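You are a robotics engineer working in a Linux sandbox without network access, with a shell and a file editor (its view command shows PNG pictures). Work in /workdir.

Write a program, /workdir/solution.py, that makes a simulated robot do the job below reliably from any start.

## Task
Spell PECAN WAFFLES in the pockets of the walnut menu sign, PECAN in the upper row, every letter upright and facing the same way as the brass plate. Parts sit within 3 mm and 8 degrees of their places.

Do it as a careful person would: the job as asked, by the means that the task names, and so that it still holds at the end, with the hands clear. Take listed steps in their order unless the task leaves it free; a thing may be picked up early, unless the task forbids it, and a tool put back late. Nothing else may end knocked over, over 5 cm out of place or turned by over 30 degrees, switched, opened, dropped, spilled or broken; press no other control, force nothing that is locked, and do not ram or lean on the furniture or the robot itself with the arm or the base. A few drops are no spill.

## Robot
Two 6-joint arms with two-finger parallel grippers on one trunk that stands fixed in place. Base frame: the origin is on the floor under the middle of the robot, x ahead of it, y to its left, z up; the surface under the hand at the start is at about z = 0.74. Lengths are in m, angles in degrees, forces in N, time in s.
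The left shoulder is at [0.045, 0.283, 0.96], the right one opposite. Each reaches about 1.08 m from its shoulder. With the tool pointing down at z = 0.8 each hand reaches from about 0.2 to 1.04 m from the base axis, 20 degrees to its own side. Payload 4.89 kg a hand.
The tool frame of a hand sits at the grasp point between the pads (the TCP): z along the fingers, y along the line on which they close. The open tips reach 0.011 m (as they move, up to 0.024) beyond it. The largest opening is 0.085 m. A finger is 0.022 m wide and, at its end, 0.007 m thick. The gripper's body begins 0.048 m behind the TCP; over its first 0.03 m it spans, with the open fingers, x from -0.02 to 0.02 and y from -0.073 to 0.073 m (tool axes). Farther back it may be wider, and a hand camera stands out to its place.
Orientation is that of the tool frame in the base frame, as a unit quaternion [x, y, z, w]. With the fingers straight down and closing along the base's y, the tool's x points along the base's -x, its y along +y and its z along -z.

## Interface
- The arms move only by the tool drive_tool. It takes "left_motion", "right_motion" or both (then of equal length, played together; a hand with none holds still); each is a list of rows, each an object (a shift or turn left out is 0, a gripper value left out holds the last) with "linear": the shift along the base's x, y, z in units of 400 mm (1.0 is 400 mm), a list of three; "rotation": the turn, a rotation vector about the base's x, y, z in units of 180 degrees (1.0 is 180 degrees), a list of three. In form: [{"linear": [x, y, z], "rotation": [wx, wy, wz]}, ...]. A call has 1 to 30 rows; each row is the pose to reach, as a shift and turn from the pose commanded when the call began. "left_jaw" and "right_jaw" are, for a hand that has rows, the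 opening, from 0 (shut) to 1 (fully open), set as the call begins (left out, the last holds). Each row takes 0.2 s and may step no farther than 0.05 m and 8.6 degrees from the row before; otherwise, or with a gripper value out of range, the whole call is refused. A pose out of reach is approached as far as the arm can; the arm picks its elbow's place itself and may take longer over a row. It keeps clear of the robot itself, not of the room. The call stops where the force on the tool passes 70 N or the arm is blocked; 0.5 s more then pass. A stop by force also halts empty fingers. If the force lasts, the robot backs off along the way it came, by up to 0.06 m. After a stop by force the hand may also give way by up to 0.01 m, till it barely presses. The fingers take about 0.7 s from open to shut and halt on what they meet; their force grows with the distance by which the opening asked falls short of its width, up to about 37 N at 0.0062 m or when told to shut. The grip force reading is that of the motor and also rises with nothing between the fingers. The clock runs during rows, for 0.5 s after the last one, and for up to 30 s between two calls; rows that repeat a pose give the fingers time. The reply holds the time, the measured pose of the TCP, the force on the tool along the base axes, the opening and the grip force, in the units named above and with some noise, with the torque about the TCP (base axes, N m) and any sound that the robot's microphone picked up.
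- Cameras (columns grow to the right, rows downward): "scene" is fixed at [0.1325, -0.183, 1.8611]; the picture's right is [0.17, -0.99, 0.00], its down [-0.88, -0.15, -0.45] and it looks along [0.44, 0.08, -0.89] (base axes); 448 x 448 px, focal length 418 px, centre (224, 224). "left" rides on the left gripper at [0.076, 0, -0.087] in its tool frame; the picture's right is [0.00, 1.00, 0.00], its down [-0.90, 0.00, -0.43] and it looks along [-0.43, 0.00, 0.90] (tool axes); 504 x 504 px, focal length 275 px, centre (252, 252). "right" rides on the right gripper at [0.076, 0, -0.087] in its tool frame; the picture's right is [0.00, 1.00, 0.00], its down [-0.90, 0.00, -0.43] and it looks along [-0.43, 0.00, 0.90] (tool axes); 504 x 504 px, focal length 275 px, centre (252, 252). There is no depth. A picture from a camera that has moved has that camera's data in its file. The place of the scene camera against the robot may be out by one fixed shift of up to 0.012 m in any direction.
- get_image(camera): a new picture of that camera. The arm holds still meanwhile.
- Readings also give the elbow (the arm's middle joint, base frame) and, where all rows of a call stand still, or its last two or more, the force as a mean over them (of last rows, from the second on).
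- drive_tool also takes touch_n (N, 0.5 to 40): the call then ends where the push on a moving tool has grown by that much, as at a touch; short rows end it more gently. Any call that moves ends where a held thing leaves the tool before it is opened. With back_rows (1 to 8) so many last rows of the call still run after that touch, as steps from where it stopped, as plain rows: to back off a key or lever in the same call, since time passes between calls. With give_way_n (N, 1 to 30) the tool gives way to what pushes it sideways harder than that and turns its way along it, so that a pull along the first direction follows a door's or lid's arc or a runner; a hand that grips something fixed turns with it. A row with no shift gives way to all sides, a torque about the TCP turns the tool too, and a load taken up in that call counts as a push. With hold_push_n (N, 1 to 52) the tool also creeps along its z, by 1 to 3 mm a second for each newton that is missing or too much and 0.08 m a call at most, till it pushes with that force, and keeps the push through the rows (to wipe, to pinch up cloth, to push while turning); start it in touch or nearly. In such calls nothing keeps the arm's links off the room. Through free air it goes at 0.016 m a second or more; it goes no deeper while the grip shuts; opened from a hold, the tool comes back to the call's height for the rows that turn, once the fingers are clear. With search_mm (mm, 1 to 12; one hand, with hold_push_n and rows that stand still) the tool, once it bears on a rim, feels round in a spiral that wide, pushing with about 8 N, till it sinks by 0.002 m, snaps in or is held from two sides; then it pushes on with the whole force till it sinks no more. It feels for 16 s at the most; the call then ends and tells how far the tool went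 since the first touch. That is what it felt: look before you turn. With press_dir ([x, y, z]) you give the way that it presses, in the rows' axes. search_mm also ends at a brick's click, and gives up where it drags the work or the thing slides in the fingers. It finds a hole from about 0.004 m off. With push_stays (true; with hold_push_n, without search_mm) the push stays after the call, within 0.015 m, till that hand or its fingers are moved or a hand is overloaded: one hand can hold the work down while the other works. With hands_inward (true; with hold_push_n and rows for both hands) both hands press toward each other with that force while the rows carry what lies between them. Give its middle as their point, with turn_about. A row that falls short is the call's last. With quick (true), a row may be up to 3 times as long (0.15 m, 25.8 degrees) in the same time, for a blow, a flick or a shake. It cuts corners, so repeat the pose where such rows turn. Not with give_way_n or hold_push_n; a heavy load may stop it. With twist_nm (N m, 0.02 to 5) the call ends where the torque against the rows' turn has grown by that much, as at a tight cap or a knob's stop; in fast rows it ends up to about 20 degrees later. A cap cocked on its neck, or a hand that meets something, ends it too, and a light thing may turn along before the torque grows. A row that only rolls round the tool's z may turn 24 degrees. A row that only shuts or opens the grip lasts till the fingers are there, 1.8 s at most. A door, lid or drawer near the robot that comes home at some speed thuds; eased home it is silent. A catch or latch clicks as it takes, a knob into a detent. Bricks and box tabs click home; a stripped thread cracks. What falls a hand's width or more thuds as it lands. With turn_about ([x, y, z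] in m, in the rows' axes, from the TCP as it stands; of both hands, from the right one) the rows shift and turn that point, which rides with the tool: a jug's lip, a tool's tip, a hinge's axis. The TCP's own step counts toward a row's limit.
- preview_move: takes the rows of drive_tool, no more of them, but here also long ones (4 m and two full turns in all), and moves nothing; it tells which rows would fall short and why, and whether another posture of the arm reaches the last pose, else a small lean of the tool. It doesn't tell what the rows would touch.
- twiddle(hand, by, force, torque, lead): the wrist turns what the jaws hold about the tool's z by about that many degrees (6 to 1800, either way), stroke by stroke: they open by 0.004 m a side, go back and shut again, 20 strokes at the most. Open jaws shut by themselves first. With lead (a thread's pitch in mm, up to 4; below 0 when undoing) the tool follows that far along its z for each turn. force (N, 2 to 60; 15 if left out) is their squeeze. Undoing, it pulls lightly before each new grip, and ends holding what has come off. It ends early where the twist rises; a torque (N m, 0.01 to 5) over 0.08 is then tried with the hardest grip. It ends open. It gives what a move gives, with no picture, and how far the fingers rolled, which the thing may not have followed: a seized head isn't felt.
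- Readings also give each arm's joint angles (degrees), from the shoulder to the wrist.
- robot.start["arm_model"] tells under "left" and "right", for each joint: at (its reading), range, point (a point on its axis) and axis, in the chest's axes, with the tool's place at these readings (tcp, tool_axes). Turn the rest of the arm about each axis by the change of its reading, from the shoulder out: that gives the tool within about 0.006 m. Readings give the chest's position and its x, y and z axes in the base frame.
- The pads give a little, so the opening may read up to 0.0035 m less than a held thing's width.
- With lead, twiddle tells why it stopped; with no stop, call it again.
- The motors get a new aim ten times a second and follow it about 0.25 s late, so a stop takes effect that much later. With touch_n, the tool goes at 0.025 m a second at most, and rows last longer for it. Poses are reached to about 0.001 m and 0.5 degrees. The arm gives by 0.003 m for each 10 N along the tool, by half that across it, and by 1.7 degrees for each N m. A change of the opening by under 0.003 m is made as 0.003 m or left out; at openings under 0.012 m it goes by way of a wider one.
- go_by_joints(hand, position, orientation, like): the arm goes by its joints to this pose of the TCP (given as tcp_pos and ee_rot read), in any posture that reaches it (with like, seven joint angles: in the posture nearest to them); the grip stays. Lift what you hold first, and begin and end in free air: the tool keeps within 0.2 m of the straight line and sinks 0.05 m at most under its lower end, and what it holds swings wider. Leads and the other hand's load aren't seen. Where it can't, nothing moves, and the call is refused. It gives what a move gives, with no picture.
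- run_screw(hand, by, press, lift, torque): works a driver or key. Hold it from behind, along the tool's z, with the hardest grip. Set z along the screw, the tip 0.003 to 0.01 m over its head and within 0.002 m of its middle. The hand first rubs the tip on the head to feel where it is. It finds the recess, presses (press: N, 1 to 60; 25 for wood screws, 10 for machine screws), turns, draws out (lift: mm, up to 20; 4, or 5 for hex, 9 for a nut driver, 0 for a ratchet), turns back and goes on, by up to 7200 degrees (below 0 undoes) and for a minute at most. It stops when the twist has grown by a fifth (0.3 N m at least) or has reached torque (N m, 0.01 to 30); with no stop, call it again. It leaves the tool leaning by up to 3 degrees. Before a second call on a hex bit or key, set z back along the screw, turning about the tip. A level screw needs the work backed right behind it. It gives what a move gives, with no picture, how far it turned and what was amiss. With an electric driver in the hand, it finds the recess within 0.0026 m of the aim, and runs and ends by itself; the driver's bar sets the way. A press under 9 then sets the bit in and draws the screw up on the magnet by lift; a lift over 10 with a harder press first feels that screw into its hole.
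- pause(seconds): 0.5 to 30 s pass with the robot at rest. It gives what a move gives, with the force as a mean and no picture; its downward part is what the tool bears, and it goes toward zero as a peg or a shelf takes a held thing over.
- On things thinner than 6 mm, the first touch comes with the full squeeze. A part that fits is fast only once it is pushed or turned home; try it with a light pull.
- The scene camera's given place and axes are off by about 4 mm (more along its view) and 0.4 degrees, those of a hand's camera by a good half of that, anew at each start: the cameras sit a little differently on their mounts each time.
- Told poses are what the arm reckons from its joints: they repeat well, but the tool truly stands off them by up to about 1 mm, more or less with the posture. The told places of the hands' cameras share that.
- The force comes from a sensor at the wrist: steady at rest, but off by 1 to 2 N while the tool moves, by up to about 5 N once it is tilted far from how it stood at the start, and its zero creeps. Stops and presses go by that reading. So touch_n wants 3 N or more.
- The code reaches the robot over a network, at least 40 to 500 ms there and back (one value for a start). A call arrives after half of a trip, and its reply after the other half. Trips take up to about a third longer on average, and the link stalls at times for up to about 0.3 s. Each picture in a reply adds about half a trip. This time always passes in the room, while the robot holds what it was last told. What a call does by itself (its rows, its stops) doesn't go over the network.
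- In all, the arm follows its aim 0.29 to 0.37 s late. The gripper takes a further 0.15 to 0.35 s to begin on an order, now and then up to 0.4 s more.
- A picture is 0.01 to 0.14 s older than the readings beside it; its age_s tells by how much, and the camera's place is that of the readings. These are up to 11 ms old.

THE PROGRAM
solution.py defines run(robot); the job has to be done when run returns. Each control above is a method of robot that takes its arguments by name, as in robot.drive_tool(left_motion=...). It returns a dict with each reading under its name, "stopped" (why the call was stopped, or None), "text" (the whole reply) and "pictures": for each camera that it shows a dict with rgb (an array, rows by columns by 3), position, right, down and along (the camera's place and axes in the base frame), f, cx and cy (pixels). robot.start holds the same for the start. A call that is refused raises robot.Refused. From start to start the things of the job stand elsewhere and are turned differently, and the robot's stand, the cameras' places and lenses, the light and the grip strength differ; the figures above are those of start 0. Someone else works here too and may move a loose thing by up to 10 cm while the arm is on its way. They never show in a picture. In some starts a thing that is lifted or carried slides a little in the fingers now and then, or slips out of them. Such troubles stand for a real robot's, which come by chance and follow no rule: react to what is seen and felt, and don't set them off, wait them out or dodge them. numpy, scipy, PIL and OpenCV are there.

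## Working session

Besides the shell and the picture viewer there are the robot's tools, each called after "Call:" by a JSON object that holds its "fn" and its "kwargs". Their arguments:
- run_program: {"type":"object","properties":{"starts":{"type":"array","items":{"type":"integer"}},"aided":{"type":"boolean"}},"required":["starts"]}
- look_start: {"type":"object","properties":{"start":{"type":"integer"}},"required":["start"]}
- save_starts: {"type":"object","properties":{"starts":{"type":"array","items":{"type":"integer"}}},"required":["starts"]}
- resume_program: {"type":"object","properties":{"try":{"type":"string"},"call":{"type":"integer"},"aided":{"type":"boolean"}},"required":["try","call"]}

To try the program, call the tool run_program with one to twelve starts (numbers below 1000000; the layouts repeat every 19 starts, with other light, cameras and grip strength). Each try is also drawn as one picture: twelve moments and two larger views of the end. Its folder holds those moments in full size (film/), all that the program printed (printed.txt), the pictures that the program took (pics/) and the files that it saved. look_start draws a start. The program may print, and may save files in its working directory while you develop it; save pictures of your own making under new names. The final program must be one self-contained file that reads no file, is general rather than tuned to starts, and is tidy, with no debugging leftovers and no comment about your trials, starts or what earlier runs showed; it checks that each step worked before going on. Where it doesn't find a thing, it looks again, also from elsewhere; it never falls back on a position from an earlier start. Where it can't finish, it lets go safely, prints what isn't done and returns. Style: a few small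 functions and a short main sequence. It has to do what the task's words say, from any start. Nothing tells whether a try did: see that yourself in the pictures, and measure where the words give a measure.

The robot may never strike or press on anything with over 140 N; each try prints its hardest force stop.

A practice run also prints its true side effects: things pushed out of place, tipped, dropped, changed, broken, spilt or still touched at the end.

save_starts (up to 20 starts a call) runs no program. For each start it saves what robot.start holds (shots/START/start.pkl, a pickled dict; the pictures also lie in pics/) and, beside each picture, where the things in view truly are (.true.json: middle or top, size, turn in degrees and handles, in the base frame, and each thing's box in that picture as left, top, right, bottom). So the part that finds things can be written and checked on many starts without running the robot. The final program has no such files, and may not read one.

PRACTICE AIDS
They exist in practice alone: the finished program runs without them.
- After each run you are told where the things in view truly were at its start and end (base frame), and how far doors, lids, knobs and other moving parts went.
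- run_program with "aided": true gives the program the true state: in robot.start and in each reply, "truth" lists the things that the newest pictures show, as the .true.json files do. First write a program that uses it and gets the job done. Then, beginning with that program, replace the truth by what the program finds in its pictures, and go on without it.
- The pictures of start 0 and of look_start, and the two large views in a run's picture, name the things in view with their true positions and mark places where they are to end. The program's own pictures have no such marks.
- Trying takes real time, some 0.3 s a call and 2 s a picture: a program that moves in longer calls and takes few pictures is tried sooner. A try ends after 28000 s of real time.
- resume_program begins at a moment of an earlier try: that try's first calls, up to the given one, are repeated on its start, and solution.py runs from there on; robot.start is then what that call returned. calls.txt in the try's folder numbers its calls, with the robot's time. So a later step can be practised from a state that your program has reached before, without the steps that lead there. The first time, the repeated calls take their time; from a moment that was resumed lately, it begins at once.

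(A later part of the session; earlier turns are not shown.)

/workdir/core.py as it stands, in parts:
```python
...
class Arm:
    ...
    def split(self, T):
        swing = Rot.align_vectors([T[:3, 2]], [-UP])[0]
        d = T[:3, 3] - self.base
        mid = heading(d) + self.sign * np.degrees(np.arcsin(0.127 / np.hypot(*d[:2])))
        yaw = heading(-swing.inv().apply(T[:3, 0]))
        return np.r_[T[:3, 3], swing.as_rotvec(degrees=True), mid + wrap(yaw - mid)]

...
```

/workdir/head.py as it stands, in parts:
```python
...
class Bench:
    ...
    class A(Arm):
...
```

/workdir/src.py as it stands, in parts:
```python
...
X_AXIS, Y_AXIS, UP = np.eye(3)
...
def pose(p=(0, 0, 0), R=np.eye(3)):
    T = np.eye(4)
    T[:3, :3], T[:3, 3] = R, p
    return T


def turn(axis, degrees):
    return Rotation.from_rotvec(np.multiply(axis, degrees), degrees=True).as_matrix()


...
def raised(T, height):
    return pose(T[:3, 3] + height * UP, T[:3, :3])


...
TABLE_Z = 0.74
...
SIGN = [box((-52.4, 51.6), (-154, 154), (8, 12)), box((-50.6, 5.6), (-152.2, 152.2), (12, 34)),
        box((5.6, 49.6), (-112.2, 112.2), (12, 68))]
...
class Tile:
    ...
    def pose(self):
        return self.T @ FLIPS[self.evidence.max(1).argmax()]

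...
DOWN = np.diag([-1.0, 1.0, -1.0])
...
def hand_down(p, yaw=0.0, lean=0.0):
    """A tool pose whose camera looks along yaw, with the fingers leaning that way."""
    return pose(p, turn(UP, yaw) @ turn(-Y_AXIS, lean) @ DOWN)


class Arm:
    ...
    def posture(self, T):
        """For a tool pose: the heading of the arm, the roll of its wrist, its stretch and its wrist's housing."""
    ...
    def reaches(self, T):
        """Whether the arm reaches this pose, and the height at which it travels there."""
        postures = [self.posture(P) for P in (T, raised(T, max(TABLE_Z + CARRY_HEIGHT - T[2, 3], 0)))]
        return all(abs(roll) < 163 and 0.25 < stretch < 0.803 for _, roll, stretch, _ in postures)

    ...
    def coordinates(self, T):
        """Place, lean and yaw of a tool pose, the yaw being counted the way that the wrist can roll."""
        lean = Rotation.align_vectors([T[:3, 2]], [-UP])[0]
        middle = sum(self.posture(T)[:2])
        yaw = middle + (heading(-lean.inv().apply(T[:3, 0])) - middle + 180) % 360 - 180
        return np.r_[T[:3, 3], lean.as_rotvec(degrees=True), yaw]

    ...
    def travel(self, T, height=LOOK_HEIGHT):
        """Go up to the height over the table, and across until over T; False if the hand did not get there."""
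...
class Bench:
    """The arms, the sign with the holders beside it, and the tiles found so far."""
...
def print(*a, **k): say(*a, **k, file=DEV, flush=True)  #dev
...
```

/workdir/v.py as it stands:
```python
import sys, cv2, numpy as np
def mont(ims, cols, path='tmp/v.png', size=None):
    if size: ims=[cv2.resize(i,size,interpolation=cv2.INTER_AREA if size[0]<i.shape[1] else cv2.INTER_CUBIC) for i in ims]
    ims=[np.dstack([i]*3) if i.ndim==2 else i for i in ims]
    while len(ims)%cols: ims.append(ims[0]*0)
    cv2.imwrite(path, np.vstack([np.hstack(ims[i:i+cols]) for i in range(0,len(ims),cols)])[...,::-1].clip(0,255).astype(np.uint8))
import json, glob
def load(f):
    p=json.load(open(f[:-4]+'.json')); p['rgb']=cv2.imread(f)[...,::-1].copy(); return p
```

```bash
cd /workdir; grep -n -A60 "examined" runs/013_start1/dev.txt | cut -c1-170 | head -64
```

```text
72:  examined P<(-122,-354,17)
73-  step P<(-122,-354,17) left grip 22 0.014 lean 50 stop up 1 t 506.5
74-     confirm 0.95/0.00 [-1.4  1.5] 0.5 #58
75-scan O(-11,-335,41) P<(-122,-353,17) R(60,-222,69) S(-29,-125,47) T(60,-334,69) N(-79,-255,35)
76-  step P<(-122,-353,17) left grip 22 0.014 lean 50 stop up 1 t 603.6
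77-     confirm 0.95/0.00 [-1.3  0.8] 0.6 #63
78-scan O(-11,-334,41) P<(-122,-353,17) R(60,-222,69) S(-29,-125,47) T(60,-334,69) N(-80,-255,35)
79-  step P<(-122,-353,17) right grip 8 0.014 lean 0 stop up 0 t 668.6
80-     confirm 0.95/0.79 [ 0.2 -0.2] 0.8 #68
81-     confirm 0.95/0.85 [ 0.2 -0.2] 0.3 #69
82-     grip 0.0147 42.1 [0.3, -0.1, 0.0] [ 0.6 -0.7 -0. ]
83-     in hand 1.00 [-0.5  0.  -0. ] 0.5 #70  sign 1.00 [0.6 0.3]
84-     stop: and): the force on the tool changed by as muc [-0.5  0.2  3.7] [-0.3, -0.1, 0.8]
85-     down [-0.5  0.2 -0.3] [-0.3, -0.1, 0.8] 0.0147
86-     confirm 0.93/0.91 [0.5 0.8] 0.3 #71
87-  step P<(-169,0,17) right grip 22 0.014 lean 50 stop up 1 t 720.3
88-     confirm 0.95/0.00 [-0.3 -1.1] 0.1 #72
89-scan A(-28,81,47) F(-27,39,47) E(-28,-82,47) F(-28,-2,47) P<(-169,-1,17) L(-28,-43,47) S(-29,-125,47) W(-28,121,47)
90-  step P<(-169,-1,17) left grip 22 0.014 lean 50 stop up 1 t 655.9
91-     confirm 0.93/0.00 [-0.2 -0.2] 0.2 #77
92-scan A(-27,80,47) F(-27,39,47) E(-28,-82,47) F(-28,-2,47) P<(-169,-1,17) L(-28,-43,47) S(-29,-125,47) W(-28,121,47)
93-  step P<(-169,-1,17) right grip 22 0.014 lean 50 stop up 1 t 804.9
94-     confirm 0.95/0.00 [-0.1 -1.1] 0.1 #82
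95-scan A(-27,80,47) F(-27,39,47) E(-28,-82,47) F(-28,-2,47) P<(-169,-1,17) L(-28,-43,47) S(-29,-125,47) W(-28,121,47)
96-  step P<(-169,-1,17) left grip 22 0.014 lean 50 stop up 1 t 790.7
97-     confirm 0.89/0.00 [-0.2 -0.7] 0.0 #87
98-scan A(-27,80,47) F(-27,39,47) E(-28,-84,47) F(-28,-2,47) P<(-169,-1,17) L(-27,-43,47) S(-29,-125,47) W(-28,121,47)
99-  step E(57,388,69) left grip 24 0.034 lean 0 pocket t 873.5
100-     confirm 0.82/0.93 [0.7 0.1] 1.3 #92
101-     confirm 0.72/0.93 [ 0.1 -0. ] 0.4 #93
102-     grip 0.0339 41.7 [0.5, 0.5, 1.2] [ 0.4  0.6 -0.5]
103-     in hand 0.92 [1.2 0.  0.1] 2.3 #94  sign 1.00 [-0.6 -0.7]
104-     stop: nd): the force on the tool changed by as much [-0.6 -0.3 16.3] [-0.6, 0.9, 1.0]
105-     down [-0.6 -0.3 12.3] [-0.6, 0.9, 1.0] 0.0339
106-     felt [-1.1 -0.3  0.4] t sank and bears again, or is held from
107-     confirm 0.69/0.92 [ 0.2 -0.9] 0.1 #95
108-  step C(-46,337,35) left grip 0 0.014 lean 0 pocket t 944.1
109-     confirm 0.92/0.94 [-0.5  0.3] 2.0 #96
110-     confirm 0.69/0.92 [-0.   0.1] 0.2 #97
111-     grip 0.0147 42.1 [-0.1, 1.0, 0.6] [ 0.2  0.3 -0.1]
112-     in hand 0.93 [-0.4  0.   0. ] 0.2 #98  sign 1.00 [-0.7 -0.1]
113-     stop: nd): the force on the tool changed by as much [ 0.4 -1.  15.4] [-0.2, 0.1, 0.5]
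114-     down [ 0.4 -1.  11.4] [-0.2, 0.1, 0.5] 0.0147
115-     felt [-0.8 -2.3 -0. ] t sank and bears again, or is held from
116-     confirm 0.92/0.82 [-0.9 -1.5] 0.1 #99
117-     confirm 0.52/0.77 [-1.8 -3.8] 0.9 #100
118:  examined a_(-10,-213,21)
119-     confirm 0.96/0.35 [-0.9 -1.8] 0.1 #101
120:  examined A_(0,480,7)
121-  step A_(0,480,7) left grip 47 0.034 lean 50 stop up 1 t 1037.1
122-     confirm 0.96/0.00 [0.7 2.3] 0.1 #102
123-scan A_(0,481,7) B(-15,276,41)
124-  step A_(0,481,7) left grip 47 0.034 lean 50 stop up 1 t 1074.8
125-     confirm 0.96/0.00 [0.1 1. ] 0.0 #107
126-scan A_(0,481,7) B(-15,276,41)
127-  step A_(0,481,7) left grip 47 0.034 lean 50 stop up 1 t 1111.4
128-     confirm 0.96/0.00 [0.1 1. ] 0.1 #112
129-scan A_(0,481,7) B(-15,276,41)
130-  step A_(0,481,7) left grip 44 0.034 lean 0 stop up 0 t 1148.2
131-     confirm 0.96/0.31 [-0.3  0.1] 0.1 #117
132-     confirm 0.96/0.54 [0.3 0.1] 0.2 #118
133-     grip 0.0339 41.3 [-0.2, 0.5, 0.1] [0.  0.3 0.3]
134-     in hand 1.00 [-1.  0. -0.] 0.6 #119  sign 1.00 [-0.8 -0.2]
135-     stop: nd): the force on the tool changed by as much [ 0.4 -0.2  3.8] [-0.7, -0.1, 0.2]
```

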